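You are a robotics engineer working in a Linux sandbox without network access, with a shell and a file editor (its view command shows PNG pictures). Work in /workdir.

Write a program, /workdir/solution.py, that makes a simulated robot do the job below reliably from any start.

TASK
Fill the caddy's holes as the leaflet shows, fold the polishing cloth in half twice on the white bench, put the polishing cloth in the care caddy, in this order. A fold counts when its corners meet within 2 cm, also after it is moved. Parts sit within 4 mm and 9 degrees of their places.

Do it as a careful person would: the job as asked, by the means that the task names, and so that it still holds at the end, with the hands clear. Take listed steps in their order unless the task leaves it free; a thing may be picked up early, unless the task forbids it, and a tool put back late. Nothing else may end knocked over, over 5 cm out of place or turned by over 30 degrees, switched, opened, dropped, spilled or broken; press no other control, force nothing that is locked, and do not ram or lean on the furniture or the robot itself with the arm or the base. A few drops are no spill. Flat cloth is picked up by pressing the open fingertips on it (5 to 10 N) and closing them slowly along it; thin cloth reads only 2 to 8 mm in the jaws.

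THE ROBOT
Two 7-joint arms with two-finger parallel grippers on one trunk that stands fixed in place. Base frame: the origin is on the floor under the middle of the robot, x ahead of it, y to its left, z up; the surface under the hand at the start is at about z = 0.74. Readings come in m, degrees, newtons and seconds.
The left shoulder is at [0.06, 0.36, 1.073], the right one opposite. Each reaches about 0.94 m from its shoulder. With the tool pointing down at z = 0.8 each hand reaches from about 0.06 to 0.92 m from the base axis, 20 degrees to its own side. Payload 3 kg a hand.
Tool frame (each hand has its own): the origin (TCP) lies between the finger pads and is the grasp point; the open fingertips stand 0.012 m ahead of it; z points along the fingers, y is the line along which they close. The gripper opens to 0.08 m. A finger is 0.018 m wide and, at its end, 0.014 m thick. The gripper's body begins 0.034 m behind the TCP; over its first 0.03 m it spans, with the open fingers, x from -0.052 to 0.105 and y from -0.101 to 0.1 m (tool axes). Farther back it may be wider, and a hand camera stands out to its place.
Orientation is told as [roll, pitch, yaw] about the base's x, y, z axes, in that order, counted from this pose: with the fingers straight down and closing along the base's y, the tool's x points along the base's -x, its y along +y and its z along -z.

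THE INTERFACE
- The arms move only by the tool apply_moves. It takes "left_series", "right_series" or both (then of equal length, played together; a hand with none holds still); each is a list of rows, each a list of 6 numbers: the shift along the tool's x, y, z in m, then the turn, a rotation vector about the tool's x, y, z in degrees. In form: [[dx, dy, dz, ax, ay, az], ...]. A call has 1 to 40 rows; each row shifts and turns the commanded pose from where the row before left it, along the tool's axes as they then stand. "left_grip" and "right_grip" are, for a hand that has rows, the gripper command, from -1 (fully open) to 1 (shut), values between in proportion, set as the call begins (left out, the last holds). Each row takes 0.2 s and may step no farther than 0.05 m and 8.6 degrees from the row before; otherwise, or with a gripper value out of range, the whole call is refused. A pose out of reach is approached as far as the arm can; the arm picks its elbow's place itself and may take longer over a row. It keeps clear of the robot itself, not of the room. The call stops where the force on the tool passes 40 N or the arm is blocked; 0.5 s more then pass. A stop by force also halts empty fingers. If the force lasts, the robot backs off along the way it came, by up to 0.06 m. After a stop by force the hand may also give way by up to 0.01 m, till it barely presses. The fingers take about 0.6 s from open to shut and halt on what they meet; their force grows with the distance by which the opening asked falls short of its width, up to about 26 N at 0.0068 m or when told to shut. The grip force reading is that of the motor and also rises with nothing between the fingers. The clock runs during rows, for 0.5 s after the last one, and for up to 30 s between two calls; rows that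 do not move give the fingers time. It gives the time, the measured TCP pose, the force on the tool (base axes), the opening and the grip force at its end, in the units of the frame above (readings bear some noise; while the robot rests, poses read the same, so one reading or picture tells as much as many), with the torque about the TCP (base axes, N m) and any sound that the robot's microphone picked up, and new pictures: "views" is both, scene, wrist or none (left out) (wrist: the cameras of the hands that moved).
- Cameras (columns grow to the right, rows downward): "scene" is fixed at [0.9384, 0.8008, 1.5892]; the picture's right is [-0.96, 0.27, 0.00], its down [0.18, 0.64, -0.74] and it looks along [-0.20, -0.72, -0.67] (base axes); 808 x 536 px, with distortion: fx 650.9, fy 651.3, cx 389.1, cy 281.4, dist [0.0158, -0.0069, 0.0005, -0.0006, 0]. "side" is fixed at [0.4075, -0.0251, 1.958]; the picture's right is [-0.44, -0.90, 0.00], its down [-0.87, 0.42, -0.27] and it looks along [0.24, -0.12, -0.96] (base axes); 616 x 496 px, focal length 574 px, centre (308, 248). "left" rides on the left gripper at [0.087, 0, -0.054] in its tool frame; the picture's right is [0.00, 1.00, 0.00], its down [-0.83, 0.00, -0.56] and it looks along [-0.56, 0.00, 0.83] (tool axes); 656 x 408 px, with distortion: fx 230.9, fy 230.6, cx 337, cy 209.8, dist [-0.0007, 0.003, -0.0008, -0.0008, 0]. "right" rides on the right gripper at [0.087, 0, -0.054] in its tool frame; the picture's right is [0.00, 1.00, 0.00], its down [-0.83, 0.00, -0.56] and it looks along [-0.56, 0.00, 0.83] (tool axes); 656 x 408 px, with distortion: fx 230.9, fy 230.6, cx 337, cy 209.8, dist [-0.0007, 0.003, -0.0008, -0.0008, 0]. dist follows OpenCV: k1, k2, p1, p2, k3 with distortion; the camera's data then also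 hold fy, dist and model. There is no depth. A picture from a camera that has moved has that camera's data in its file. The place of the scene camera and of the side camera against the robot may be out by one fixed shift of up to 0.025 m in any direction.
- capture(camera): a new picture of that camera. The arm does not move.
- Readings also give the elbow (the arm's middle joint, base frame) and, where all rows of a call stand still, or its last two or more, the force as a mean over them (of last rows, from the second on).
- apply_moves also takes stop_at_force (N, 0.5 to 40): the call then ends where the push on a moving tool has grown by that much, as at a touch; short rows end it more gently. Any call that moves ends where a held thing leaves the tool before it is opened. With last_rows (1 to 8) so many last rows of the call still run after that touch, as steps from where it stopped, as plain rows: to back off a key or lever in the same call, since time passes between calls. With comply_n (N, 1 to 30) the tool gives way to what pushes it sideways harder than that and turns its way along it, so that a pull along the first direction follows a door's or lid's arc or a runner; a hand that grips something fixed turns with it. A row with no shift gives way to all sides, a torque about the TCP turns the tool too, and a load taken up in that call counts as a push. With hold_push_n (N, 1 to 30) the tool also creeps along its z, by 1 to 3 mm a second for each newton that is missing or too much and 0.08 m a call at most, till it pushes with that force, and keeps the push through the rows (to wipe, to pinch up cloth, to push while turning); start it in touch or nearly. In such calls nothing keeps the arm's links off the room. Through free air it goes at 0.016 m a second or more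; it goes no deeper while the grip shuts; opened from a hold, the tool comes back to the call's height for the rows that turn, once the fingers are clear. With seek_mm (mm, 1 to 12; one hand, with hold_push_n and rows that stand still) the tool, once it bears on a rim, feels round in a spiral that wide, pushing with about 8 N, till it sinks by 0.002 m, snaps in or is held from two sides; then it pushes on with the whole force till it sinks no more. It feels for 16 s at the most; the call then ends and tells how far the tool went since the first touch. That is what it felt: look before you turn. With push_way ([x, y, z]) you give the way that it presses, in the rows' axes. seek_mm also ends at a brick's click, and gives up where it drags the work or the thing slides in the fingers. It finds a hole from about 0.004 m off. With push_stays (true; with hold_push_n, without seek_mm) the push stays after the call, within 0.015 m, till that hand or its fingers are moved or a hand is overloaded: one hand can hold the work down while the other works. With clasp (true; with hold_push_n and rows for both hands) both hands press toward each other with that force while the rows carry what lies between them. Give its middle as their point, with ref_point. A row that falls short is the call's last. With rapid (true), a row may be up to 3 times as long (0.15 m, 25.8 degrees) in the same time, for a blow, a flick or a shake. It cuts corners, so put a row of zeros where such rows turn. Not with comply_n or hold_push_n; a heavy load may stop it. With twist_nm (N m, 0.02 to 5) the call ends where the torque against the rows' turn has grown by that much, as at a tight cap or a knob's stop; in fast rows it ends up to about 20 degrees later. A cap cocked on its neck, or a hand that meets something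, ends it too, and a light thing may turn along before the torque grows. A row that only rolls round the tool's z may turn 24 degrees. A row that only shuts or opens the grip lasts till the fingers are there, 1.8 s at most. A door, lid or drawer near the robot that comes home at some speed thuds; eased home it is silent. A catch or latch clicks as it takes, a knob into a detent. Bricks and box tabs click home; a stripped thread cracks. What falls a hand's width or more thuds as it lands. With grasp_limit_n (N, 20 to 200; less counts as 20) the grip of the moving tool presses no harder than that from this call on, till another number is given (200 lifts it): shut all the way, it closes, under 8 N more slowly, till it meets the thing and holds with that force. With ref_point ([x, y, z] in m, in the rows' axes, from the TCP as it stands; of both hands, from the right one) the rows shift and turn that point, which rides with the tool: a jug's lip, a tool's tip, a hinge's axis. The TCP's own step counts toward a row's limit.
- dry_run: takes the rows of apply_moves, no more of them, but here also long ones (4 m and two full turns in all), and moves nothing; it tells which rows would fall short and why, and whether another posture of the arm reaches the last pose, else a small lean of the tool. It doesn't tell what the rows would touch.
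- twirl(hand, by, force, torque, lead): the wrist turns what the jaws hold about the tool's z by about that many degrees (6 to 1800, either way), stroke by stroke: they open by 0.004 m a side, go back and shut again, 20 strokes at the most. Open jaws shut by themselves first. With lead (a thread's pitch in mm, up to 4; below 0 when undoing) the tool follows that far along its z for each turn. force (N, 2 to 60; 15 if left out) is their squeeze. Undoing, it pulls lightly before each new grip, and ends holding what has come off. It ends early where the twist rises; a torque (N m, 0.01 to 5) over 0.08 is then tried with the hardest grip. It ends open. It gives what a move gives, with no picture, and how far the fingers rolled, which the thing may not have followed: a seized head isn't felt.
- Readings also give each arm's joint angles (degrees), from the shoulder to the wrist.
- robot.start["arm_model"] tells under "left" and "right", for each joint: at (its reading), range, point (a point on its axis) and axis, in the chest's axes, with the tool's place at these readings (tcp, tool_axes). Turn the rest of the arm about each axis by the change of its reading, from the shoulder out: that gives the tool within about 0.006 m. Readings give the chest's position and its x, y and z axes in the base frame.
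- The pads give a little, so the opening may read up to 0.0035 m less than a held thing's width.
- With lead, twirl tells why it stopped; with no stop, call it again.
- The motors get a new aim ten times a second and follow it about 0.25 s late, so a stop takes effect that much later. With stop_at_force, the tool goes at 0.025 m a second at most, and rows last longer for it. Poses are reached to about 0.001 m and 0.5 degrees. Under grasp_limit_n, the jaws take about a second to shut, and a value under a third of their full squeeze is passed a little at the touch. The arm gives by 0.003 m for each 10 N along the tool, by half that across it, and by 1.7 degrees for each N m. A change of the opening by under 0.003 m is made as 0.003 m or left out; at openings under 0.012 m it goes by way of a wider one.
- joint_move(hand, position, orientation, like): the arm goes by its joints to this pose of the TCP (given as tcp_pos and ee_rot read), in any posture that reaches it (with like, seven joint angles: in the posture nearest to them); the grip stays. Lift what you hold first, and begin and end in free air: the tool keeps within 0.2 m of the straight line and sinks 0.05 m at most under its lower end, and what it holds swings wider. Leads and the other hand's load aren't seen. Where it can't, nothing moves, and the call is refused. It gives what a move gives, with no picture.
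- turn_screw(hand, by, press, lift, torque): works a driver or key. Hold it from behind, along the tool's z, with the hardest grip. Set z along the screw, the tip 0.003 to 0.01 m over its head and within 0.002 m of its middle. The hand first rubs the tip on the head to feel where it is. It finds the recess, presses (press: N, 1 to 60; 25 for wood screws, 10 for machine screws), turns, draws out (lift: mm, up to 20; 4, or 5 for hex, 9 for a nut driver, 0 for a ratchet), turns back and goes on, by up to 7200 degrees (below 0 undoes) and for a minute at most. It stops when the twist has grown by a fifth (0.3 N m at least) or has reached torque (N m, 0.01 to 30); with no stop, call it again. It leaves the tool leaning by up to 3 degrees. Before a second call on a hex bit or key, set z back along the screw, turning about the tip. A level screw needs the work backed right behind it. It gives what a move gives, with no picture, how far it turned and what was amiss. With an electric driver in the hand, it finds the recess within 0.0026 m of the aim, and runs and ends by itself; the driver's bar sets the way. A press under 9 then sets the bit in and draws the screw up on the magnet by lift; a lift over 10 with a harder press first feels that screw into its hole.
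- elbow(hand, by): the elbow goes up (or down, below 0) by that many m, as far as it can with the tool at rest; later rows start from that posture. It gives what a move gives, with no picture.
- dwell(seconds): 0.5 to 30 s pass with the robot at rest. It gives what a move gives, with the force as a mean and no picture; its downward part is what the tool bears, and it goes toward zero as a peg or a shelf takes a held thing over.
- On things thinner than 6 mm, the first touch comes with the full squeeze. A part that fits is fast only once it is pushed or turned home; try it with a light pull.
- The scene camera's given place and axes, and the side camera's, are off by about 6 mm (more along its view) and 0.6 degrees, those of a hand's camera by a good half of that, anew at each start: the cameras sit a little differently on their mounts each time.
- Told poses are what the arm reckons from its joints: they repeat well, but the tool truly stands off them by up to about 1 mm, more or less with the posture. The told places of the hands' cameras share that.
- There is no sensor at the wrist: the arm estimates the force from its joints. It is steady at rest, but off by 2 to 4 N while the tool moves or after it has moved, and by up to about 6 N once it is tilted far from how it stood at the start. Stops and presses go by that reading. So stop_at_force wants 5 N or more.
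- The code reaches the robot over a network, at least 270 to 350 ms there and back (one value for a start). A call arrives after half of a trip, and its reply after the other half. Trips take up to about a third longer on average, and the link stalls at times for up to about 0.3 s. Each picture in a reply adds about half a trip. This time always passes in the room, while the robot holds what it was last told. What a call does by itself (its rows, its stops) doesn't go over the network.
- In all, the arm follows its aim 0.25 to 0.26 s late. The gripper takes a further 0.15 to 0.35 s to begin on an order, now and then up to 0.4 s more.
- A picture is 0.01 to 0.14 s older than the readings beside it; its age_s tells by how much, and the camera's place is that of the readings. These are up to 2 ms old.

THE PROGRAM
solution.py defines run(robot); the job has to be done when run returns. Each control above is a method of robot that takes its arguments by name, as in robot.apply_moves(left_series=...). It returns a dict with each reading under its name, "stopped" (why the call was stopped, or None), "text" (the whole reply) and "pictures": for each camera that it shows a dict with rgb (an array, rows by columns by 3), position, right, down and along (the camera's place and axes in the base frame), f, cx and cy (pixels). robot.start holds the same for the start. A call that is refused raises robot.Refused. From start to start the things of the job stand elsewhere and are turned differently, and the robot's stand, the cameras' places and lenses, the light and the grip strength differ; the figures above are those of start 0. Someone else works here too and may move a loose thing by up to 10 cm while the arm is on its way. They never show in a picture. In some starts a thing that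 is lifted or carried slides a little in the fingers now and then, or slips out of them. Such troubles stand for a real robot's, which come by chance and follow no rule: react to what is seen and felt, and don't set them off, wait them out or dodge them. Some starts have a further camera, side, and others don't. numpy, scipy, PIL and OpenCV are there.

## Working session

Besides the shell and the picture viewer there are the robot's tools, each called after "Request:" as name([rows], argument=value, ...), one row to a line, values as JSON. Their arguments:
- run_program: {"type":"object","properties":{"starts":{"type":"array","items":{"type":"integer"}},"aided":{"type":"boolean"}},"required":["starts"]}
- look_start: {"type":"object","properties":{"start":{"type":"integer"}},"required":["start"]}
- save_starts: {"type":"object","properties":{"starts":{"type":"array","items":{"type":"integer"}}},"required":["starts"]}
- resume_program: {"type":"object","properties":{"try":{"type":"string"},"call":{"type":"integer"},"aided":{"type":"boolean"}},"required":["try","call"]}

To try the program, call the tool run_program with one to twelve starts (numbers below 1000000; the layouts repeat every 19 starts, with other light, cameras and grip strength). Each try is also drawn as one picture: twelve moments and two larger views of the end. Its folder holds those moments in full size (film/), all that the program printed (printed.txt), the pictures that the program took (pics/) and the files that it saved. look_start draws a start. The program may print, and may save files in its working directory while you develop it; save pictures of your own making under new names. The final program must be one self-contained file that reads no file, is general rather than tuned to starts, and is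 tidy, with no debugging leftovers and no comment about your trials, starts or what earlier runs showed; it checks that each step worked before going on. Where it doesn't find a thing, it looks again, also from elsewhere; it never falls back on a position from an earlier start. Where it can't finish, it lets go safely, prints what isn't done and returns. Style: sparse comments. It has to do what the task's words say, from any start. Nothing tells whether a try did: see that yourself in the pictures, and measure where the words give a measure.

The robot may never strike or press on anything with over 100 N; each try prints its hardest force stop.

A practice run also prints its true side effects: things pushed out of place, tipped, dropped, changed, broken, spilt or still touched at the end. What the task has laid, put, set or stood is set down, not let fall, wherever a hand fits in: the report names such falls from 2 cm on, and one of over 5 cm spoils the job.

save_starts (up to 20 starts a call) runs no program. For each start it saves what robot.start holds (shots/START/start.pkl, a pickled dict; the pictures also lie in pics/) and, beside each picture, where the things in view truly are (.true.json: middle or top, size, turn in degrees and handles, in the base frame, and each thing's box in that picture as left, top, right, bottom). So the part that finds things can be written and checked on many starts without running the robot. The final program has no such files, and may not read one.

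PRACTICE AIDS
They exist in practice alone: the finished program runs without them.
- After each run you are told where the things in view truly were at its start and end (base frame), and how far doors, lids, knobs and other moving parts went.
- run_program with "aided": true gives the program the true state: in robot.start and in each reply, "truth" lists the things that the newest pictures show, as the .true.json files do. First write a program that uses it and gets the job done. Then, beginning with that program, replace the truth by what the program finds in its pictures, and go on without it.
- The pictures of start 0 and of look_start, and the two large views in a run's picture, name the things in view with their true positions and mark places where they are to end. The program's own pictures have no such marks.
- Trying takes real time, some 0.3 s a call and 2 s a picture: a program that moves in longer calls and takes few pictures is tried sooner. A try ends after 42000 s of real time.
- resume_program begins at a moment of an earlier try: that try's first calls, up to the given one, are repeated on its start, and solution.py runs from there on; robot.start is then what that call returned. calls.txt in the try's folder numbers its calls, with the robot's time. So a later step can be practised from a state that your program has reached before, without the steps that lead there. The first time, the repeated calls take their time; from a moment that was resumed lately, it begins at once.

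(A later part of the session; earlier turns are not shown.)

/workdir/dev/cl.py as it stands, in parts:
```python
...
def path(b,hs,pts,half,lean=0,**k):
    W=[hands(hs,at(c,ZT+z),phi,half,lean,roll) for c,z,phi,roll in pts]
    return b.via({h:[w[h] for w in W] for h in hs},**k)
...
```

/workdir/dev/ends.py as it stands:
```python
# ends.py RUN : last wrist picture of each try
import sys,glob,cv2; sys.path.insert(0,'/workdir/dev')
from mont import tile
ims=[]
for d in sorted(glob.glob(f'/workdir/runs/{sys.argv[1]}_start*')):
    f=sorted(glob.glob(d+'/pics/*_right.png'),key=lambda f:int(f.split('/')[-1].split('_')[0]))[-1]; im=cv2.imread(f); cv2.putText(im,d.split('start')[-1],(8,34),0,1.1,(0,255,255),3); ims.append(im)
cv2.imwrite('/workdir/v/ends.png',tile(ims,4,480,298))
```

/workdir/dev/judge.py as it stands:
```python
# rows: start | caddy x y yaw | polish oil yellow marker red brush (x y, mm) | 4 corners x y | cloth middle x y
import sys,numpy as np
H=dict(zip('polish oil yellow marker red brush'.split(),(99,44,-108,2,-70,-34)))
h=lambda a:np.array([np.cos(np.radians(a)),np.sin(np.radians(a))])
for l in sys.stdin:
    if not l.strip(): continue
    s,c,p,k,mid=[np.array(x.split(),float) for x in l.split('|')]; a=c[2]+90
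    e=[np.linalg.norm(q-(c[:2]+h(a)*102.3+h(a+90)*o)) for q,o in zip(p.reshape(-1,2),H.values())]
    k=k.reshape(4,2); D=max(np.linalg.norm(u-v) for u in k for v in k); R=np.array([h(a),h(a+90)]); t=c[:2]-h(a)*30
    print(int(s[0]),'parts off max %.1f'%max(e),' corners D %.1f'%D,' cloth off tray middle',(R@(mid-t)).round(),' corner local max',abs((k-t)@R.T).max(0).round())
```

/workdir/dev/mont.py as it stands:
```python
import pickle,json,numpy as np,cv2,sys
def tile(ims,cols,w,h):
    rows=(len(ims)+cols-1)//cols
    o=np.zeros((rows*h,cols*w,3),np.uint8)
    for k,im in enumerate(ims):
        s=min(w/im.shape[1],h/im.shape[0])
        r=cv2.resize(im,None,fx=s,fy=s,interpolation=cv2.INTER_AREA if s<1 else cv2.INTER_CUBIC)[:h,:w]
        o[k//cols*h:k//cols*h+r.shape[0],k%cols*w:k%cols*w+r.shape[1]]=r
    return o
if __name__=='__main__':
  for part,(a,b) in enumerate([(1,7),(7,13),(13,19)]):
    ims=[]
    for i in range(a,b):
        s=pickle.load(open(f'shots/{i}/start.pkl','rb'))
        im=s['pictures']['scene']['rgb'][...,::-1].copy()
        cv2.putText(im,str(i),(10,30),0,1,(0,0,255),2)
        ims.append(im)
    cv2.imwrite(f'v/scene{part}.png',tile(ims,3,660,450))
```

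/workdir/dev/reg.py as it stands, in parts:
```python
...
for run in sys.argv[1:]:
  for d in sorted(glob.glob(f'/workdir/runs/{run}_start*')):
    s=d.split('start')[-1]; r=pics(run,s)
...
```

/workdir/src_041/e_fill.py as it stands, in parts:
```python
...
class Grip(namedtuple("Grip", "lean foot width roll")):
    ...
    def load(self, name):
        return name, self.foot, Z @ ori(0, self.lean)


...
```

View /workdir/v/ends.png

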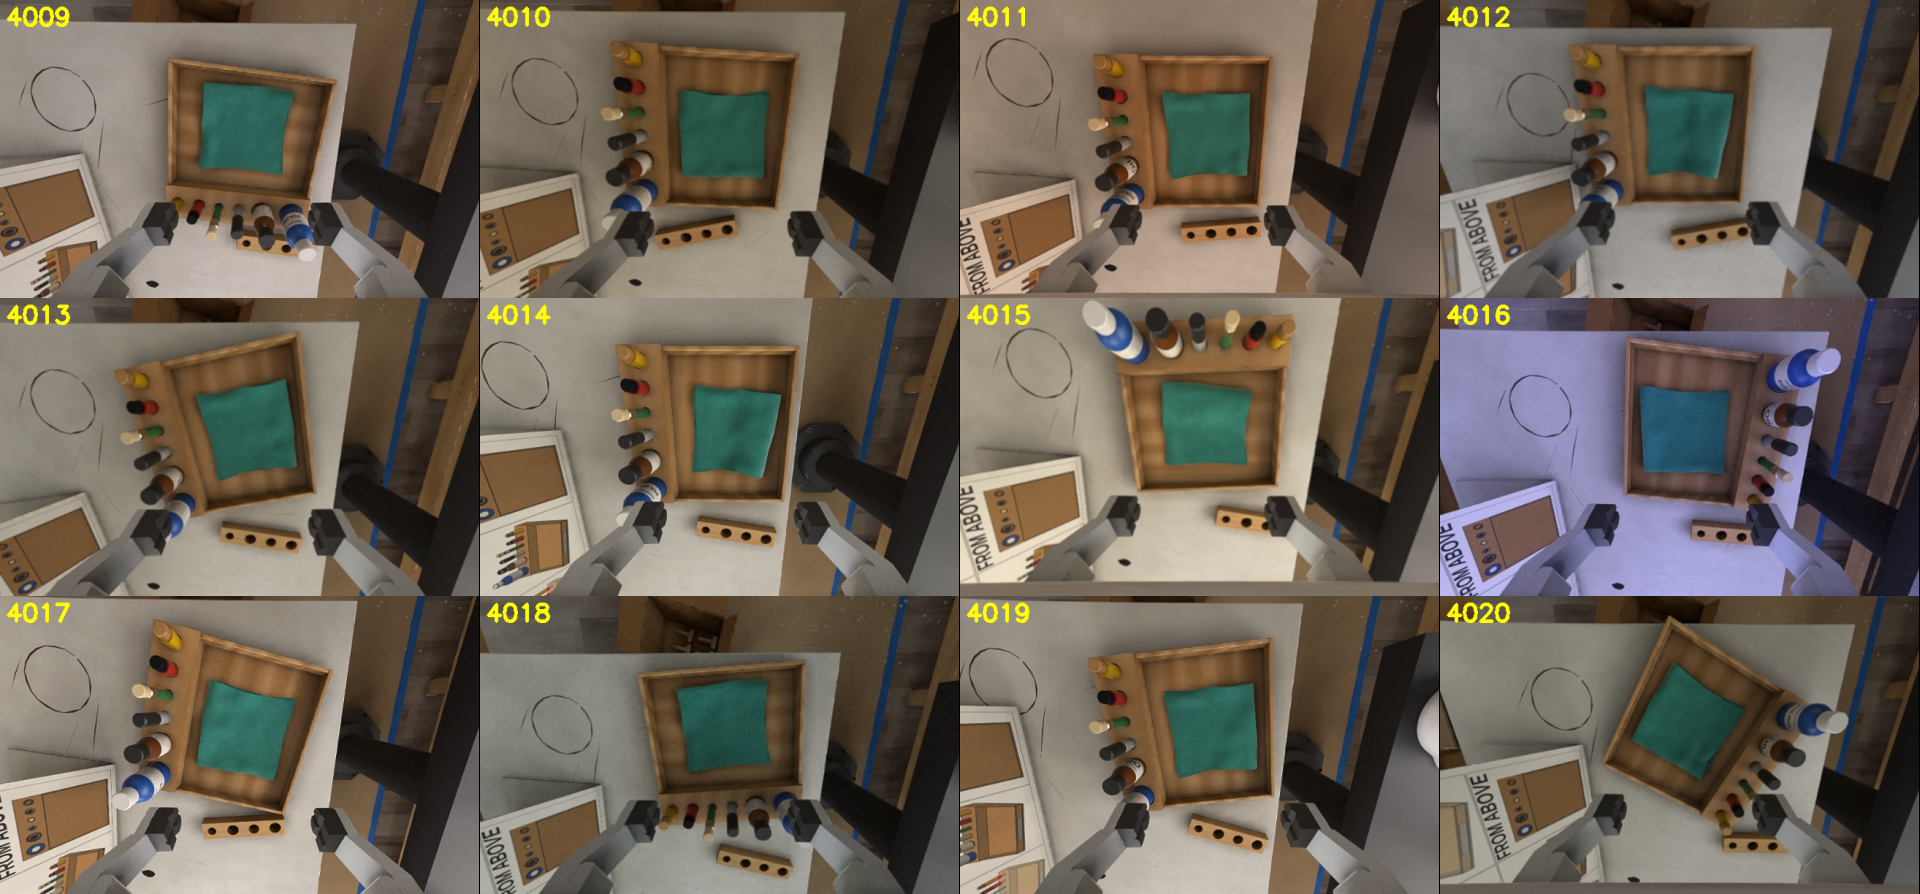

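Request:
run_program(starts=[4021,4022,4023,4024,4025,4026,4027,5013,5015,5504,6016,7010])

```text
start 4021: the program ran to its end; ended at 426 s after 153 calls; force stops 0; side effects: none; picture: runs/042_start4021/film.png
truly, at the start (base frame, m): care caddy middle [0.47, -0.315, 0.758], turned -92.0 degrees; polish bottle middle [0.659, -0.123, 0.798], turned 7.0 degrees; oil bottle middle [0.596, -0.125, 0.791], turned -52.0 degrees; yellow wax crayon middle [0.331, -0.103, 0.776], turned 123.0 degrees; touch-up marker middle [0.438, -0.139, 0.794], turned -86.0 degrees; red wax crayon middle [0.39, -0.075, 0.776], turned -10.0 degrees; stencil brush middle [0.522, -0.133, 0.797], turned -86.0 degrees; polishing cloth middle [0.502, 0.105, 0.74], its own corners [[0.347, 0.263, 0.741], [0.344, -0.039, 0.741], [0.648, -0.047, 0.741], [0.65, 0.255, 0.741]], 100% lying open; white bench top [0.66, -0.065, 0.74], turned -90.0 degrees; care caddy top [0.441, -0.314, 0.746], turned -92.0 degrees; marker holder middle [0.459, -0.137, 0.75], turned -86.0 degrees; care kit leaflet middle [0.86, -0.177, 0.873], turned -80.0 degrees
truly, at the end (base frame, m): care caddy middle [0.47, -0.315, 0.758], turned -92.0 degrees; polish bottle middle [0.577, -0.219, 0.806], turned -20.0 degrees; oil bottle middle [0.574, -0.275, 0.799], turned -77.0 degrees; yellow wax crayon middle [0.57, -0.427, 0.784], turned 72.0 degrees; touch-up marker middle [0.573, -0.317, 0.796], turned -133.0 degrees; red wax crayon middle [0.571, -0.39, 0.784], turned -44.0 degrees; stencil brush middle [0.57, -0.352, 0.799], turned -104.0 degrees; polishing cloth middle [0.443, -0.32, 0.749], its own corners [[0.367, -0.392, 0.747], [0.367, -0.387, 0.749], [0.373, -0.386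, 0.75], [0.37, -0.382, 0.747]], 26% lying open; white bench top [0.66, -0.065, 0.74], turned -90.0 degrees; care caddy top [0.441, -0.314, 0.746], turned -92.0 degrees; leg foot middle [0.7, 0.57, 0.773], turned -90.0 degrees; leg foot middle [0.7, 0.66, 0.773], turned -90.0 degrees; leg foot middle [0.79, 0.57, 0.773], turned -90.0 degrees; leg tube middle [0.65, 0.742, 0.784], turned -90.0 degrees; foot holder middle [0.745, 0.615, 0.751], turned -90.0 degrees; leg foot middle [0.79, 0.66, 0.773], turned -90.0 degrees

start 4022: the program ran to its end; ended at 434 s after 152 calls; force stops 0; side effects: none; picture: runs/042_start4022/film.png
truly, at the start (base frame, m): care caddy middle [0.63, -0.242, 0.758], turned -93.0 degrees; polish bottle middle [0.787, -0.046, 0.798], turned -41.0 degrees; oil bottle middle [0.858, -0.123, 0.791], turned -174.0 degrees; yellow wax crayon middle [0.681, 0.02, 0.776], turned -178.0 degrees; touch-up marker middle [0.619, -0.036, 0.794], turned -99.0 degrees; red wax crayon middle [0.511, -0.043, 0.776], turned 3.0 degrees; stencil brush middle [0.702, -0.049, 0.797], turned -99.0 degrees; polishing cloth middle [0.669, 0.25, 0.74], its own corners [[0.543, 0.432, 0.741], [0.489, 0.135, 0.741], [0.787, 0.075, 0.741], [0.84, 0.372, 0.741]], 100% lying open; white bench top [0.81, 0.035, 0.74], turned -90.0 degrees; care caddy top [0.601, -0.24, 0.746], turned -93.0 degrees; marker holder middle [0.64, -0.04, 0.75], turned -99.0 degrees
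truly, at the end (base frame, m): care caddy middle [0.63, -0.242, 0.758], turned -93.0 degrees; polish bottle middle [0.738, -0.146, 0.806], turned -68.0 degrees; oil bottle middle [0.735, -0.201, 0.799], turned -146.0 degrees; yellow wax crayon middle [0.728, -0.354, 0.784], turned -148.0 degrees; touch-up marker middle [0.732, -0.244, 0.796], turned -69.0 degrees; red wax crayon middle [0.731, -0.315, 0.784], turned -18.0 degrees; stencil brush middle [0.731, -0.279, 0.799], turned -74.0 degrees; polishing cloth middle [0.602, -0.243, 0.749], its own corners [[0.528, -0.316, 0.748], [0.527, -0.312, 0.749], [0.532, -0.311, 0.75], [0.536, -0.311, 0.747]], 26% lying open; white bench top [0.81, 0.035, 0.74], turned -90.0 degrees; care caddy top [0.601, -0.24, 0.746], turned -93.0 degrees

start 4023: the program ran to its end; ended at 457 s after 157 calls; force stops 0; side effects: none; picture: runs/042_start4023/film.png
truly, at the start (base frame, m): care caddy middle [0.636, -0.255, 0.758], turned -95.0 degrees; polish bottle middle [0.824, -0.193, 0.798], turned -179.0 degrees; oil bottle middle [0.699, -0.065, 0.791], turned -149.0 degrees; yellow wax crayon middle [0.592, 0.023, 0.777], turned 25.0 degrees; touch-up marker middle [0.546, -0.07, 0.794], turned -80.0 degrees; red wax crayon middle [0.841, -0.065, 0.776], turned 27.0 degrees; stencil brush middle [0.629, -0.055, 0.797], turned -80.0 degrees; polishing cloth middle [0.676, 0.149, 0.74], its own corners [[0.51, 0.296, 0.741], [0.529, -0.006, 0.741], [0.832, 0.007, 0.741], [0.814, 0.309, 0.741]], 100% lying open; white bench top [0.81, -0.015, 0.74], turned -90.0 degrees; care caddy top [0.607, -0.252, 0.746], turned -95.0 degrees; marker holder middle [0.567, -0.066, 0.75], turned -80.0 degrees
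truly, at the end (base frame, m): care caddy middle [0.636, -0.255, 0.758], turned -95.0 degrees; polish bottle middle [0.748, -0.165, 0.806], turned 154.0 degrees; oil bottle middle [0.743, -0.219, 0.799], turned -172.0 degrees; yellow wax crayon middle [0.729, -0.372, 0.784], turned 50.0 degrees; touch-up marker middle [0.739, -0.26, 0.796], turned -53.0 degrees; red wax crayon middle [0.734, -0.332, 0.784], turned 108.0 degrees; stencil brush middle [0.737, -0.298, 0.799], turned -62.0 degrees; polishing cloth middle [0.612, -0.257, 0.749], its own corners [[0.543, -0.335, 0.747], [0.533, -0.325, 0.747], [0.542, -0.321, 0.75], [0.543, -0.322, 0.747]], 26% lying open; white bench top [0.81, -0.015, 0.74], turned -90.0 degrees; care caddy top [0.607, -0.252, 0.746], turned -95.0 degrees

start 4024: the program ran to its end; ended at 473 s after 167 calls; force stops 0; side effects: none; picture: runs/042_start4024/film.png
truly, at the start (base frame, m): care caddy middle [0.543, -0.198, 0.758], turned -91.0 degrees; polish bottle middle [0.727, -0.121, 0.798], turned 41.0 degrees; oil bottle middle [0.698, 0.069, 0.791], turned -158.0 degrees; yellow wax crayon middle [0.565, 0.069, 0.776], turned 110.0 degrees; touch-up marker middle [0.552, -0.02, 0.794], turned -94.0 degrees; red wax crayon middle [0.462, 0.052, 0.776], turned 53.0 degrees; stencil brush middle [0.636, -0.026, 0.797], turned -94.0 degrees; polishing cloth middle [0.576, 0.249, 0.74], its own corners [[0.41, 0.396, 0.741], [0.429, 0.094, 0.741], [0.732, 0.107, 0.741], [0.714, 0.409, 0.741]], 100% lying open; white bench top [0.71, 0.085, 0.74], turned -90.0 degrees; care caddy top [0.513, -0.198, 0.746], turned -91.0 degrees; marker holder middle [0.573, -0.022, 0.75], turned -94.0 degrees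; care kit leaflet middle [0.899, 0.011, 0.873], turned -89.0 degrees
truly, at the end (base frame, m): care caddy middle [0.543, -0.198, 0.758], turned -91.0 degrees; polish bottle middle [0.646, -0.102, 0.806], turned 14.0 degrees; oil bottle middle [0.644, -0.155, 0.799], turned -103.0 degrees; yellow wax crayon middle [0.643, -0.306, 0.784], turned 134.0 degrees; touch-up marker middle [0.645, -0.198, 0.796], turned -43.0 degrees; red wax crayon middle [0.644, -0.27, 0.784], turned 6.0 degrees; stencil brush middle [0.644, -0.235, 0.799], turned 118.0 degrees; polishing cloth middle [0.515, -0.198, 0.749], its own corners [[0.442, -0.274, 0.747], [0.443, -0.265, 0.749], [0.449, -0.266, 0.751], [0.447, -0.266, 0.747]], 27% lying open; white bench top [0.71, 0.085, 0.74], turned -90.0 degrees; care caddy top [0.513, -0.198, 0.746], turned -91.0 degrees

start 4025: the program ran to its end; ended at 500 s after 175 calls; force stops 0; side effects: none; picture: runs/042_start4025/film.png
truly, at the start (base frame, m): care caddy middle [0.69, -0.203, 0.758], turned 99.0 degrees; polish bottle middle [0.804, 0.055, 0.798], turned 53.0 degrees; oil bottle middle [0.88, 0.03, 0.791], turned -42.0 degrees; yellow wax crayon middle [0.777, -0.018, 0.776], turned 133.0 degrees; touch-up marker middle [0.6, 0.017, 0.794], turned -75.0 degrees; red wax crayon middle [0.738, 0.076, 0.776], turned 124.0 degrees; stencil brush middle [0.682, 0.038, 0.797], turned -75.0 degrees; polishing cloth middle [0.726, 0.249, 0.74], its own corners [[0.56, 0.396, 0.741], [0.579, 0.094, 0.741], [0.882, 0.107, 0.741], [0.864, 0.409, 0.741]], 100% lying open; white bench top [0.86, 0.085, 0.74], turned -90.0 degrees; care caddy top [0.719, -0.199, 0.746], turned 99.0 degrees; marker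 holder middle [0.621, 0.022, 0.75], turned -75.0 degrees
truly, at the end (base frame, m): care caddy middle [0.69, -0.203, 0.758], turned 99.0 degrees; polish bottle middle [0.603, -0.316, 0.806], turned 67.0 degrees; oil bottle middle [0.595, -0.261, 0.799], turned -159.0 degrees; yellow wax crayon middle [0.573, -0.111, 0.784], turned -6.0 degrees; touch-up marker middle [0.588, -0.22, 0.796], turned -45.0 degrees; red wax crayon middle [0.577, -0.15, 0.784], turned 72.0 degrees; stencil brush middle [0.584, -0.186, 0.799], turned -98.0 degrees; polishing cloth middle [0.714, -0.196, 0.749], its own corners [[0.775, -0.108, 0.748], [0.775, -0.115, 0.749], [0.769, -0.117, 0.75], [0.77, -0.116, 0.747]], 27% lying open; white bench top [0.86, 0.085, 0.74], turned -90.0 degrees; care caddy top [0.719, -0.198, 0.746], turned 99.0 degrees

start 4026: the program ran to its end; ended at 461 s after 168 calls; force stops 0; side effects: none; picture: runs/042_start4026/film.png
truly, at the start (base frame, m): care caddy middle [0.549, -0.25, 0.758], turned -171.0 degrees; polish bottle middle [0.754, -0.079, 0.798], turned 81.0 degrees; oil bottle middle [0.726, 0.022, 0.791], turned -164.0 degrees; yellow wax crayon middle [0.4, -0.05, 0.776], turned -149.0 degrees; touch-up marker middle [0.518, 0.018, 0.794], turned -93.0 degrees; red wax crayon middle [0.658, -0.06, 0.776], turned 21.0 degrees; stencil brush middle [0.602, 0.013, 0.797], turned -93.0 degrees; polishing cloth middle [0.577, 0.24, 0.74], its own corners [[0.419, 0.395, 0.741], [0.422, 0.093, 0.741], [0.726, 0.091, 0.741], [0.722, 0.393, 0.741]], 100% lying open; white bench top [0.71, 0.035, 0.74], turned -90.0 degrees; care caddy top [0.544, -0.221, 0.746], turned -171.0 degrees; marker holder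 middle [0.539, 0.017, 0.75], turned -93.0 degrees; care kit leaflet middle [0.911, 0.058, 0.873], turned -92.0 degrees
truly, at the end (base frame, m): care caddy middle [0.549, -0.25, 0.758], turned -171.0 degrees; polish bottle middle [0.663, -0.335, 0.806], turned 51.0 degrees; oil bottle middle [0.608, -0.345, 0.799], turned -142.0 degrees; yellow wax crayon middle [0.458, -0.368, 0.784], turned -131.0 degrees; touch-up marker middle [0.567, -0.35, 0.796], turned -62.0 degrees; red wax crayon middle [0.497, -0.361, 0.784], turned -7.0 degrees; stencil brush middle [0.531, -0.356, 0.799], turned -119.0 degrees; polishing cloth middle [0.541, -0.227, 0.749], its own corners [[0.452, -0.166, 0.747], [0.458, -0.165, 0.749], [0.461, -0.172, 0.75], [0.466, -0.168, 0.747]], 27% lying open; white bench top [0.71, 0.035, 0.74], turned -90.0 degrees; care caddy top [0.544, -0.221, 0.746], turned -171.0 degrees; leg foot middle [0.75, 0.67, 0.773], turned -90.0 degrees

start 4027: the program ran to its end; ended at 650 s after 213 calls; force stops 0; side effects: none; picture: runs/042_start4027/film.png
truly, at the start (base frame, m): care caddy middle [0.736, -0.353, 0.758], turned -176.0 degrees; polish bottle middle [0.884, -0.129, 0.798], turned 94.0 degrees; oil bottle middle [0.794, -0.152, 0.791], turned 64.0 degrees; yellow wax crayon middle [0.565, -0.243, 0.776], turned -90.0 degrees; touch-up marker middle [0.623, -0.159, 0.794], turned -91.0 degrees; red wax crayon middle [0.591, -0.109, 0.776], turned 42.0 degrees; stencil brush middle [0.707, -0.161, 0.797], turned -91.0 degrees; polishing cloth middle [0.751, 0.087, 0.74], its own corners [[0.582, 0.23, 0.741], [0.607, -0.071, 0.741], [0.91, -0.051, 0.741], [0.885, 0.25, 0.741]], 100% lying open;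 white bench top [0.86, -0.115, 0.74], turned -90.0 degrees; care caddy top [0.734, -0.324, 0.746], turned -176.0 degrees; marker holder middle [0.644, -0.159, 0.75], turned -91.0 degrees
truly, at the end (base frame, m): care caddy middle [0.736, -0.353, 0.758], turned -176.0 degrees; polish bottle middle [0.842, -0.448, 0.806], turned 75.0 degrees; oil bottle middle [0.787, -0.452, 0.799], turned 93.0 degrees; yellow wax crayon middle [0.636, -0.464, 0.784], turned -72.0 degrees; touch-up marker middle [0.745, -0.455, 0.796], turned -69.0 degrees; red wax crayon middle [0.674, -0.46, 0.784], turned 142.0 degrees; stencil brush middle [0.71, -0.457, 0.799], turned -118.0 degrees; polishing cloth middle [0.734, -0.326, 0.749], its own corners [[0.647, -0.263, 0.747], [0.655, -0.26, 0.749], [0.658, -0.266, 0.75], [0.66, -0.265, 0.747]], 27% lying open; white bench top [0.86, -0.115, 0.74], turned -90.0 degrees; care caddy top [0.734, -0.324, 0.746], turned -176.0 degrees

start 5013: the program ran to its end; ended at 543 s after 190 calls; force stops 0; side effects: none; picture: runs/042_start5013/film.png
truly, at the start (base frame, m): care caddy middle [0.69, -0.203, 0.758], turned 99.0 degrees; polish bottle middle [0.804, 0.055, 0.798], turned 53.0 degrees; oil bottle middle [0.88, 0.03, 0.791], turned -42.0 degrees; yellow wax crayon middle [0.777, -0.018, 0.776], turned 133.0 degrees; touch-up marker middle [0.6, 0.017, 0.794], turned -75.0 degrees; red wax crayon middle [0.738, 0.076, 0.776], turned 124.0 degrees; stencil brush middle [0.682, 0.038, 0.797], turned -75.0 degrees; polishing cloth middle [0.726, 0.249, 0.74], its own corners [[0.56, 0.396, 0.741], [0.579, 0.094, 0.741], [0.882, 0.107, 0.741], [0.864, 0.409, 0.741]], 100% lying open; white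 bench top [0.86, 0.085, 0.74], turned -90.0 degrees; care caddy top [0.719, -0.199, 0.746], turned 99.0 degrees; marker holder middle [0.621, 0.022, 0.75], turned -75.0 degrees
truly, at the end (base frame, m): care caddy middle [0.689, -0.203, 0.758], turned 99.0 degrees; polish bottle middle [0.603, -0.315, 0.806], turned 69.0 degrees; oil bottle middle [0.595, -0.262, 0.799], turned -157.0 degrees; yellow wax crayon middle [0.573, -0.112, 0.784], turned -6.0 degrees; touch-up marker middle [0.588, -0.219, 0.796], turned -97.0 degrees; red wax crayon middle [0.578, -0.147, 0.784], turned 73.0 degrees; stencil brush middle [0.583, -0.183, 0.799], turned -80.0 degrees; polishing cloth middle [0.713, -0.195, 0.749], its own corners [[0.775, -0.107, 0.747], [0.776, -0.114, 0.748], [0.77, -0.117, 0.75], [0.769, -0.121, 0.747]], 27% lying open; white bench top [0.86, 0.085, 0.74], turned -90.0 degrees; care caddy top [0.719, -0.198, 0.746], turned 99.0 degrees

start 5015: the program ran to its end; ended at 508 s after 176 calls; force stops 0; side effects: none; picture: runs/042_start5015/film.png
truly, at the start (base frame, m): care caddy middle [0.736, -0.353, 0.758], turned -176.0 degrees; polish bottle middle [0.884, -0.129, 0.798], turned 94.0 degrees; oil bottle middle [0.794, -0.152, 0.791], turned 64.0 degrees; yellow wax crayon middle [0.565, -0.243, 0.776], turned -90.0 degrees; touch-up marker middle [0.623, -0.159, 0.794], turned -91.0 degrees; red wax crayon middle [0.591, -0.109, 0.776], turned 42.0 degrees; stencil brush middle [0.707, -0.161, 0.797], turned -91.0 degrees; polishing cloth middle [0.751, 0.087, 0.74], its own corners [[0.582, 0.23, 0.741], [0.607, -0.071, 0.741], [0.91, -0.051, 0.741], [0.885, 0.25, 0.741]], 100% lying open; white bench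 top [0.86, -0.115, 0.74], turned -90.0 degrees; care caddy top [0.734, -0.324, 0.746], turned -176.0 degrees; marker holder middle [0.644, -0.159, 0.75], turned -91.0 degrees
truly, at the end (base frame, m): care caddy middle [0.736, -0.353, 0.758], turned -176.0 degrees; polish bottle middle [0.842, -0.447, 0.806], turned 73.0 degrees; oil bottle middle [0.789, -0.452, 0.799], turned 92.0 degrees; yellow wax crayon middle [0.636, -0.464, 0.784], turned -81.0 degrees; touch-up marker middle [0.746, -0.455, 0.796], turned -69.0 degrees; red wax crayon middle [0.675, -0.46, 0.784], turned 98.0 degrees; stencil brush middle [0.712, -0.459, 0.799], turned -117.0 degrees; polishing cloth middle [0.727, -0.327, 0.749], its own corners [[0.645, -0.261, 0.747], [0.652, -0.26, 0.749], [0.654, -0.265, 0.751], [0.656, -0.262, 0.747]], 26% lying open; white bench top [0.86, -0.115, 0.74], turned -90.0 degrees; care caddy top [0.734, -0.324, 0.746], turned -176.0 degrees

start 5504: the program ran to its end; ended at 466 s after 164 calls; force stops 0; side effects: none; picture: runs/042_start5504/film.png
truly, at the start (base frame, m): care caddy middle [0.63, -0.242, 0.758], turned -93.0 degrees; polish bottle middle [0.787, -0.046, 0.798], turned -41.0 degrees; oil bottle middle [0.858, -0.123, 0.791], turned -174.0 degrees; yellow wax crayon middle [0.681, 0.02, 0.776], turned -178.0 degrees; touch-up marker middle [0.619, -0.036, 0.794], turned -99.0 degrees; red wax crayon middle [0.511, -0.042, 0.776], turned 3.0 degrees; stencil brush middle [0.702, -0.049, 0.797], turned -99.0 degrees; polishing cloth middle [0.669, 0.25, 0.74], its own corners [[0.543, 0.432, 0.741], [0.489, 0.135, 0.741], [0.787, 0.075, 0.741], [0.84, 0.372, 0.741]], 100% lying open; white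 bench top [0.81, 0.035, 0.74], turned -90.0 degrees; care caddy top [0.601, -0.24, 0.746], turned -93.0 degrees; marker holder middle [0.64, -0.039, 0.75], turned -99.0 degrees
truly, at the end (base frame, m): care caddy middle [0.63, -0.242, 0.758], turned -93.0 degrees; polish bottle middle [0.738, -0.148, 0.806], turned -67.0 degrees; oil bottle middle [0.736, -0.203, 0.799], turned -147.0 degrees; yellow wax crayon middle [0.729, -0.353, 0.784], turned -149.0 degrees; touch-up marker middle [0.734, -0.244, 0.796], turned -69.0 degrees; red wax crayon middle [0.73, -0.317, 0.784], turned -18.0 degrees; stencil brush middle [0.731, -0.279, 0.799], turned -74.0 degrees; polishing cloth middle [0.602, -0.246, 0.749], its own corners [[0.529, -0.321, 0.748], [0.528, -0.317, 0.749], [0.533, -0.315, 0.75], [0.537, -0.314, 0.747]], 26% lying open; white bench top [0.81, 0.035, 0.74], turned -90.0 degrees; care caddy top [0.601, -0.24, 0.746], turned -93.0 degrees

start 6016: the program ran to its end; ended at 466 s after 165 calls; force stops 0; side effects: none; picture: runs/042_start6016/film.png
truly, at the start (base frame, m): care caddy middle [0.47, -0.315, 0.758], turned -92.0 degrees; polish bottle middle [0.659, -0.123, 0.798], turned 7.0 degrees; oil bottle middle [0.596, -0.125, 0.791], turned -52.0 degrees; yellow wax crayon middle [0.331, -0.103, 0.776], turned 123.0 degrees; touch-up marker middle [0.438, -0.139, 0.794], turned -86.0 degrees; red wax crayon middle [0.39, -0.075, 0.776], turned -10.0 degrees; stencil brush middle [0.522, -0.133, 0.797], turned -86.0 degrees; polishing cloth middle [0.502, 0.105, 0.74], its own corners [[0.347, 0.263, 0.741], [0.344, -0.039, 0.741], [0.648, -0.047, 0.741], [0.65, 0.255, 0.741]], 100% lying open; white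 bench top [0.66, -0.065, 0.74], turned -90.0 degrees; care caddy top [0.441, -0.314, 0.746], turned -92.0 degrees; marker holder middle [0.459, -0.137, 0.75], turned -86.0 degrees
truly, at the end (base frame, m): care caddy middle [0.47, -0.315, 0.758], turned -92.0 degrees; polish bottle middle [0.576, -0.219, 0.806], turned -20.0 degrees; oil bottle middle [0.575, -0.274, 0.799], turned -77.0 degrees; yellow wax crayon middle [0.57, -0.425, 0.784], turned 72.0 degrees; touch-up marker middle [0.573, -0.317, 0.796], turned -133.0 degrees; red wax crayon middle [0.571, -0.388, 0.784], turned -44.0 degrees; stencil brush middle [0.573, -0.352, 0.799], turned -102.0 degrees; polishing cloth middle [0.441, -0.314, 0.752], its own corners [[0.373, -0.387, 0.747], [0.374, -0.391, 0.747], [0.379, -0.388, 0.749], [0.375, -0.376, 0.747]], 26% lying open; white bench top [0.66, -0.065, 0.74], turned -90.0 degrees; care caddy top [0.441, -0.314, 0.746], turned -92.0 degrees; leg foot middle [0.7, 0.57, 0.773], turned -90.0 degrees; leg foot middle [0.7, 0.66, 0.773], turned -90.0 degrees; leg foot middle [0.79, 0.57, 0.773], turned -90.0 degrees; leg tube middle [0.65, 0.742, 0.784], turned -90.0 degrees; foot holder middle [0.745, 0.615, 0.751], turned -90.0 degrees; leg foot middle [0.79, 0.66, 0.773], turned -90.0 degrees

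start 7010: the program ran to its end; ended at 480 s after 168 calls; force stops 0; side effects: none; picture: runs/042_start7010/film.png
truly, at the start (base frame, m): care caddy middle [0.736, -0.353, 0.758], turned -176.0 degrees; polish bottle middle [0.884, -0.129, 0.798], turned 94.0 degrees; oil bottle middle [0.794, -0.152, 0.791], turned 64.0 degrees; yellow wax crayon middle [0.565, -0.243, 0.776], turned -90.0 degrees; touch-up marker middle [0.623, -0.159, 0.794], turned -91.0 degrees; red wax crayon middle [0.591, -0.109, 0.776], turned 42.0 degrees; stencil brush middle [0.707, -0.161, 0.797], turned -91.0 degrees; polishing cloth middle [0.751, 0.087, 0.74], its own corners [[0.582, 0.23, 0.741], [0.607, -0.071, 0.741], [0.91, -0.051, 0.741], [0.885, 0.25, 0.741]], 100% lying open; white bench top [0.86, -0.115, 0.74], turned -90.0 degrees; care caddy top [0.734, -0.324, 0.746], turned -176.0 degrees; marker holder middle [0.644, -0.159, 0.75], turned -91.0 degrees
truly, at the end (base frame, m): care caddy middle [0.737, -0.353, 0.758], turned -176.0 degrees; polish bottle middle [0.842, -0.449, 0.806], turned 42.0 degrees; oil bottle middle [0.789, -0.452, 0.799], turned 93.0 degrees; yellow wax crayon middle [0.638, -0.464, 0.784], turned -80.0 degrees; touch-up marker middle [0.747, -0.455, 0.796], turned -70.0 degrees; red wax crayon middle [0.676, -0.46, 0.784], turned 98.0 degrees; stencil brush middle [0.711, -0.458, 0.799], turned -118.0 degrees; polishing cloth middle [0.729, -0.329, 0.751], its own corners [[0.646, -0.264, 0.748], [0.651, -0.264, 0.749], [0.655, -0.27, 0.75], [0.657, -0.268, 0.747]], 25% lying open; white bench top [0.86, -0.115, 0.74], turned -90.0 degrees; care caddy top [0.735, -0.324, 0.746], turned -176.0 degrees
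```

```bash
cd /workdir; cat runs/042_start*/printed.txt; python dev/judge.py <<'EOF'
4021|470 -315 -92|577 -219 574 -275 570 -427 573 -317 571 -390 570 -352|367 -392 367 -387 373 -386 370 -382|443 -320
4022|630 -242 -93|738 -146 735 -201 728 -354 732 -244 731 -315 731 -279|528 -316 527 -312 532 -311 536 -311|602 -243
4023|636 -255 -95|748 -165 743 -219 729 -372 739 -260 734 -332 737 -298|543 -335 533 -325 542 -321 543 -322|612 -257
4024|543 -198 -91|646 -102 644 -155 643 -306 645 -198 644 -270 644 -235|442 -274 443 -265 449 -266 447 -266|515 -198
4025|690 -203 99|603 -316 595 -261 573 -111 588 -220 577 -150 584 -186|775 -108 775 -115 769 -117 770 -116|714 -196
4026|549 -250 -171|663 -335 608 -345 458 -368 567 -350 497 -361 531 -356|452 -166 458 -165 461 -172 466 -168|541 -227
4027|736 -353 -176|842 -448 787 -452 636 -464 745 -455 674 -460 710 -457|647 -263 655 -260 658 -266 660 -265|734 -326
5013|689 -203 99|603 -315 595 -262 573 -112 588 -219 578 -147 583 -183|775 -107 776 -114 770 -117 769 -121|713 -195
5015|736 -353 -176|842 -447 789 -452 636 -464 746 -455 675 -460 712 -459|645 -261 652 -260 654 -265 656 -262|727 -327
5504|630 -242 -93|738 -148 736 -203 729 -353 734 -244 730 -317 731 -279|529 -321 528 -317 533 -315 537 -314|602 -246
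6016|470 -315 -92|576 -219 575 -274 570 -425 573 -317 571 -388 573 -352|373 -387 374 -391 379 -388 375 -376|441 -314
7010|737 -353 -176|842 -449 789 -452 638 -464 747 -455 676 -460 711 -458|646 -264 651 -264 655 -270 657 -268|729 -329
EOF
python dev/ends.py 042; ls runs/042_start4027/pics | head -5; cat runs/042_start4027/pics/*_right.json | head -c 700; tail -3 runs/042_start4027/calls.txt
```

```text
4021 parts off max 1.9  corners D 10.4  cloth off tray middle [ 3. -6.]  corner local max [70. 81.]
4022 parts off max 3.4  corners D 9.4  cloth off tray middle [ 2. -2.]  corner local max [69. 79.]
4023 parts off max 2.7  corners D 14.1  cloth off tray middle [ 6. -4.]  corner local max [67. 88.]
4024 parts off max 2.2  corners D 10.6  cloth off tray middle [ 2. -0.]  corner local max [70. 78.]
4025 parts off max 1.7  corners D 10.8  cloth off tray middle [ 5. -3.]  corner local max [69. 81.]
4026 parts off max 1.5  corners D 14.1  cloth off tray middle [ 6. -4.]  corner local max [68. 83.]
4027 parts off max 1.5  corners D 13.2  cloth off tray middle [ 3. -0.]  corner local max [68. 83.]
5013 parts off max 3.0  corners D 15.2  cloth off tray middle [ 5. -4.]  corner local max [70. 81.]
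5015 parts off max 3.2  corners D 11.0  cloth off tray middle [ 3. -7.]  corner local max [69. 84.]
5504 parts off max 3.3  corners D 10.6  cloth off tray middle [ 2. -5.]  corner local max [68. 84.]
6016 parts off max 2.1  corners D 15.0  cloth off tray middle [ 1. -0.]  corner local max [64. 79.]
7010 parts off max 2.1  corners D 11.7  cloth off tray middle [ 6. -6.]  corner local max [65. 85.]
000_left.json
000_left.png
000_right.json
000_right.png
000_scene.json
{"position": [0.4709, -0.4127, 1.0852], "right": [0.0001, 1.0, 0.0005], "down": [0.8275, -0.0003, 0.5615], "along": [0.5615, 0.0004, -0.8275], "f": 230.9, "cx": 337.0, "cy": 209.8, "fy": 230.6, "dist": [-0.0007, 0.003, -0.0008, -0.0008, 0], "model": "radial", "age_s": 0.039}{"position": [0.5848, 0.055, 1.1006], "right": [0.9054, 0.4246, -0.0017], "down": [0.3714, -0.7901, 0.4876], "along": [0.2056, -0.4421, -0.8731], "f": 230.9, "cx": 337.0, "cy": 209.8, "fy": 230.6, "dist": [-0.0007, 0.003, -0.0008, -0.0008, 0], "model": "radial", "age_s": 0.019}{"position": [0.5787, -0.0001, 1.1004], "right": [0.0039, 1.0, -0.0009], "down": [0.8745, -0.003, 0.4849], "along": [0.4849, -0.0027, -0.8746], "f"211 645.0 s apply_moves
212 646.3 s apply_moves
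213 649.5 s apply_moves
```

View /workdir/v/ends.png

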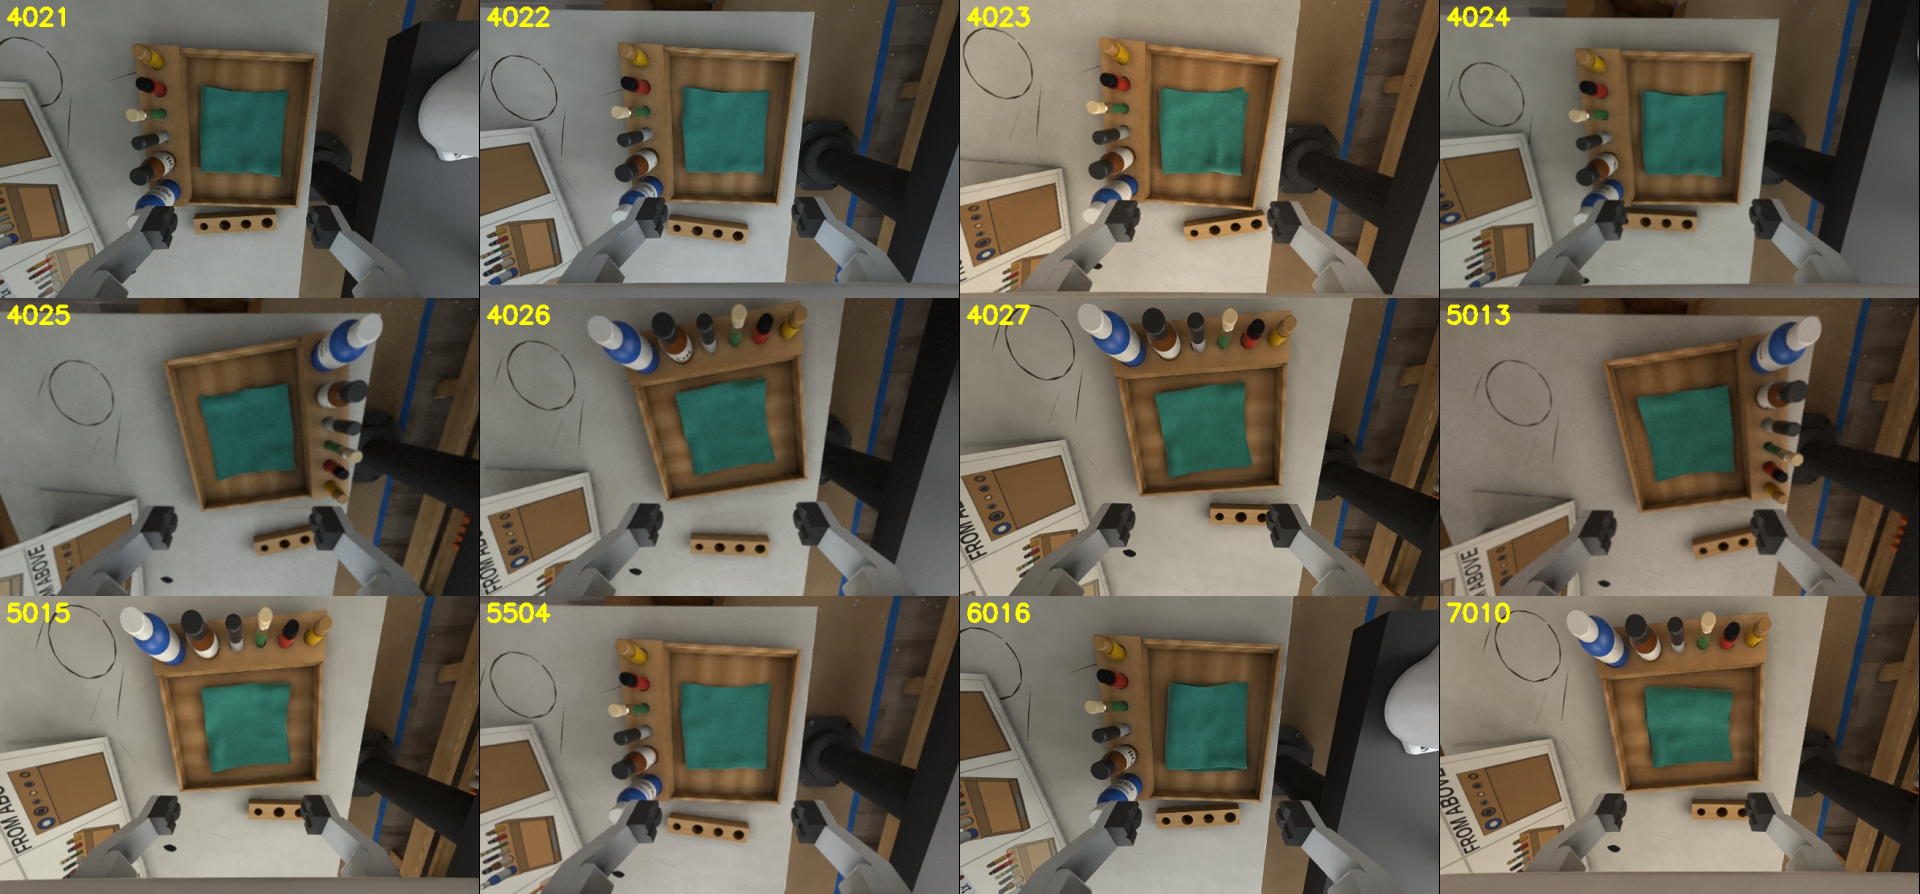

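```bash
cd /workdir; cat > dev/events.py <<'EOF'
# events.py RUN... : searches (three right-hand pictures at z=.98) in unaided tries, with the pictures just before
import sys,glob,json,cv2,numpy as np; sys.path.insert(0,'/workdir/dev')
from mont import tile
ims=[]
for run in sys.argv[1:]:
  for d in sorted(glob.glob(f'/workdir/runs/{run}_start*')):
    F=sorted(glob.glob(d+'/pics/*_right.json')); P=[]
    for f in F:
        j=json.load(open(f)); r,dn,a=(np.array(j[k]) for k in('right','down','along')); x=-.83*dn-.56*a; z=-.56*dn+.83*a
        P.append(np.array(j['position'])-.087*x+.054*z)
    P=np.array(P); I=[]; i=0
    while i<len(P)-2:
        if (abs(P[i:i+3,2]-.98)<.008).all(): I.append(i); i+=3
        else: i+=1
    s=d.split('start')[-1]; print(s,len(F),[(i,P[i:i+3,:2].mean(0).round(2).tolist()) for i in I])
    for i in I:
        for k in (i-2,i-1,i+1):
            im=cv2.imread(F[k][:-4]+'png'); cv2.putText(im,f'{s} #{k}',(8,40),0,1.3,(0,255,255),3); ims.append(im)
n=len(ims); print(n//3)
for k in range(0,n,36): cv2.imwrite(f'/workdir/v/ev{k//36}.png',tile(ims[k:k+36],6,330,205))
EOF
python dev/events.py 041 042
```

```text
4009 37 []
4010 38 []
4011 38 []
4012 37 []
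4013 37 []
4014 87 [(9, [0.71, -0.15]), (15, [0.71, -0.19]), (24, [0.55, 0.18]), (39, [0.74, -0.23]), (45, [0.52, -0.12]), (61, [0.62, -0.08])]
4015 38 []
4016 45 []
4017 43 []
4018 37 []
4019 37 []
4020 37 []
4021 38 []
4022 37 []
4023 40 []
4024 39 []
4025 39 []
4026 43 [(15, [0.52, -0.14])]
4027 67 [(9, [0.8, -0.16]), (17, [0.78, -0.16]), (32, [0.63, -0.3]), (40, [0.68, -0.3])]
5013 46 [(15, [0.65, -0.22])]
5015 44 [(9, [0.8, -0.17])]
5504 42 [(11, [0.8, -0.15])]
6016 40 []
7010 42 [(11, [0.78, -0.16])]
15
```

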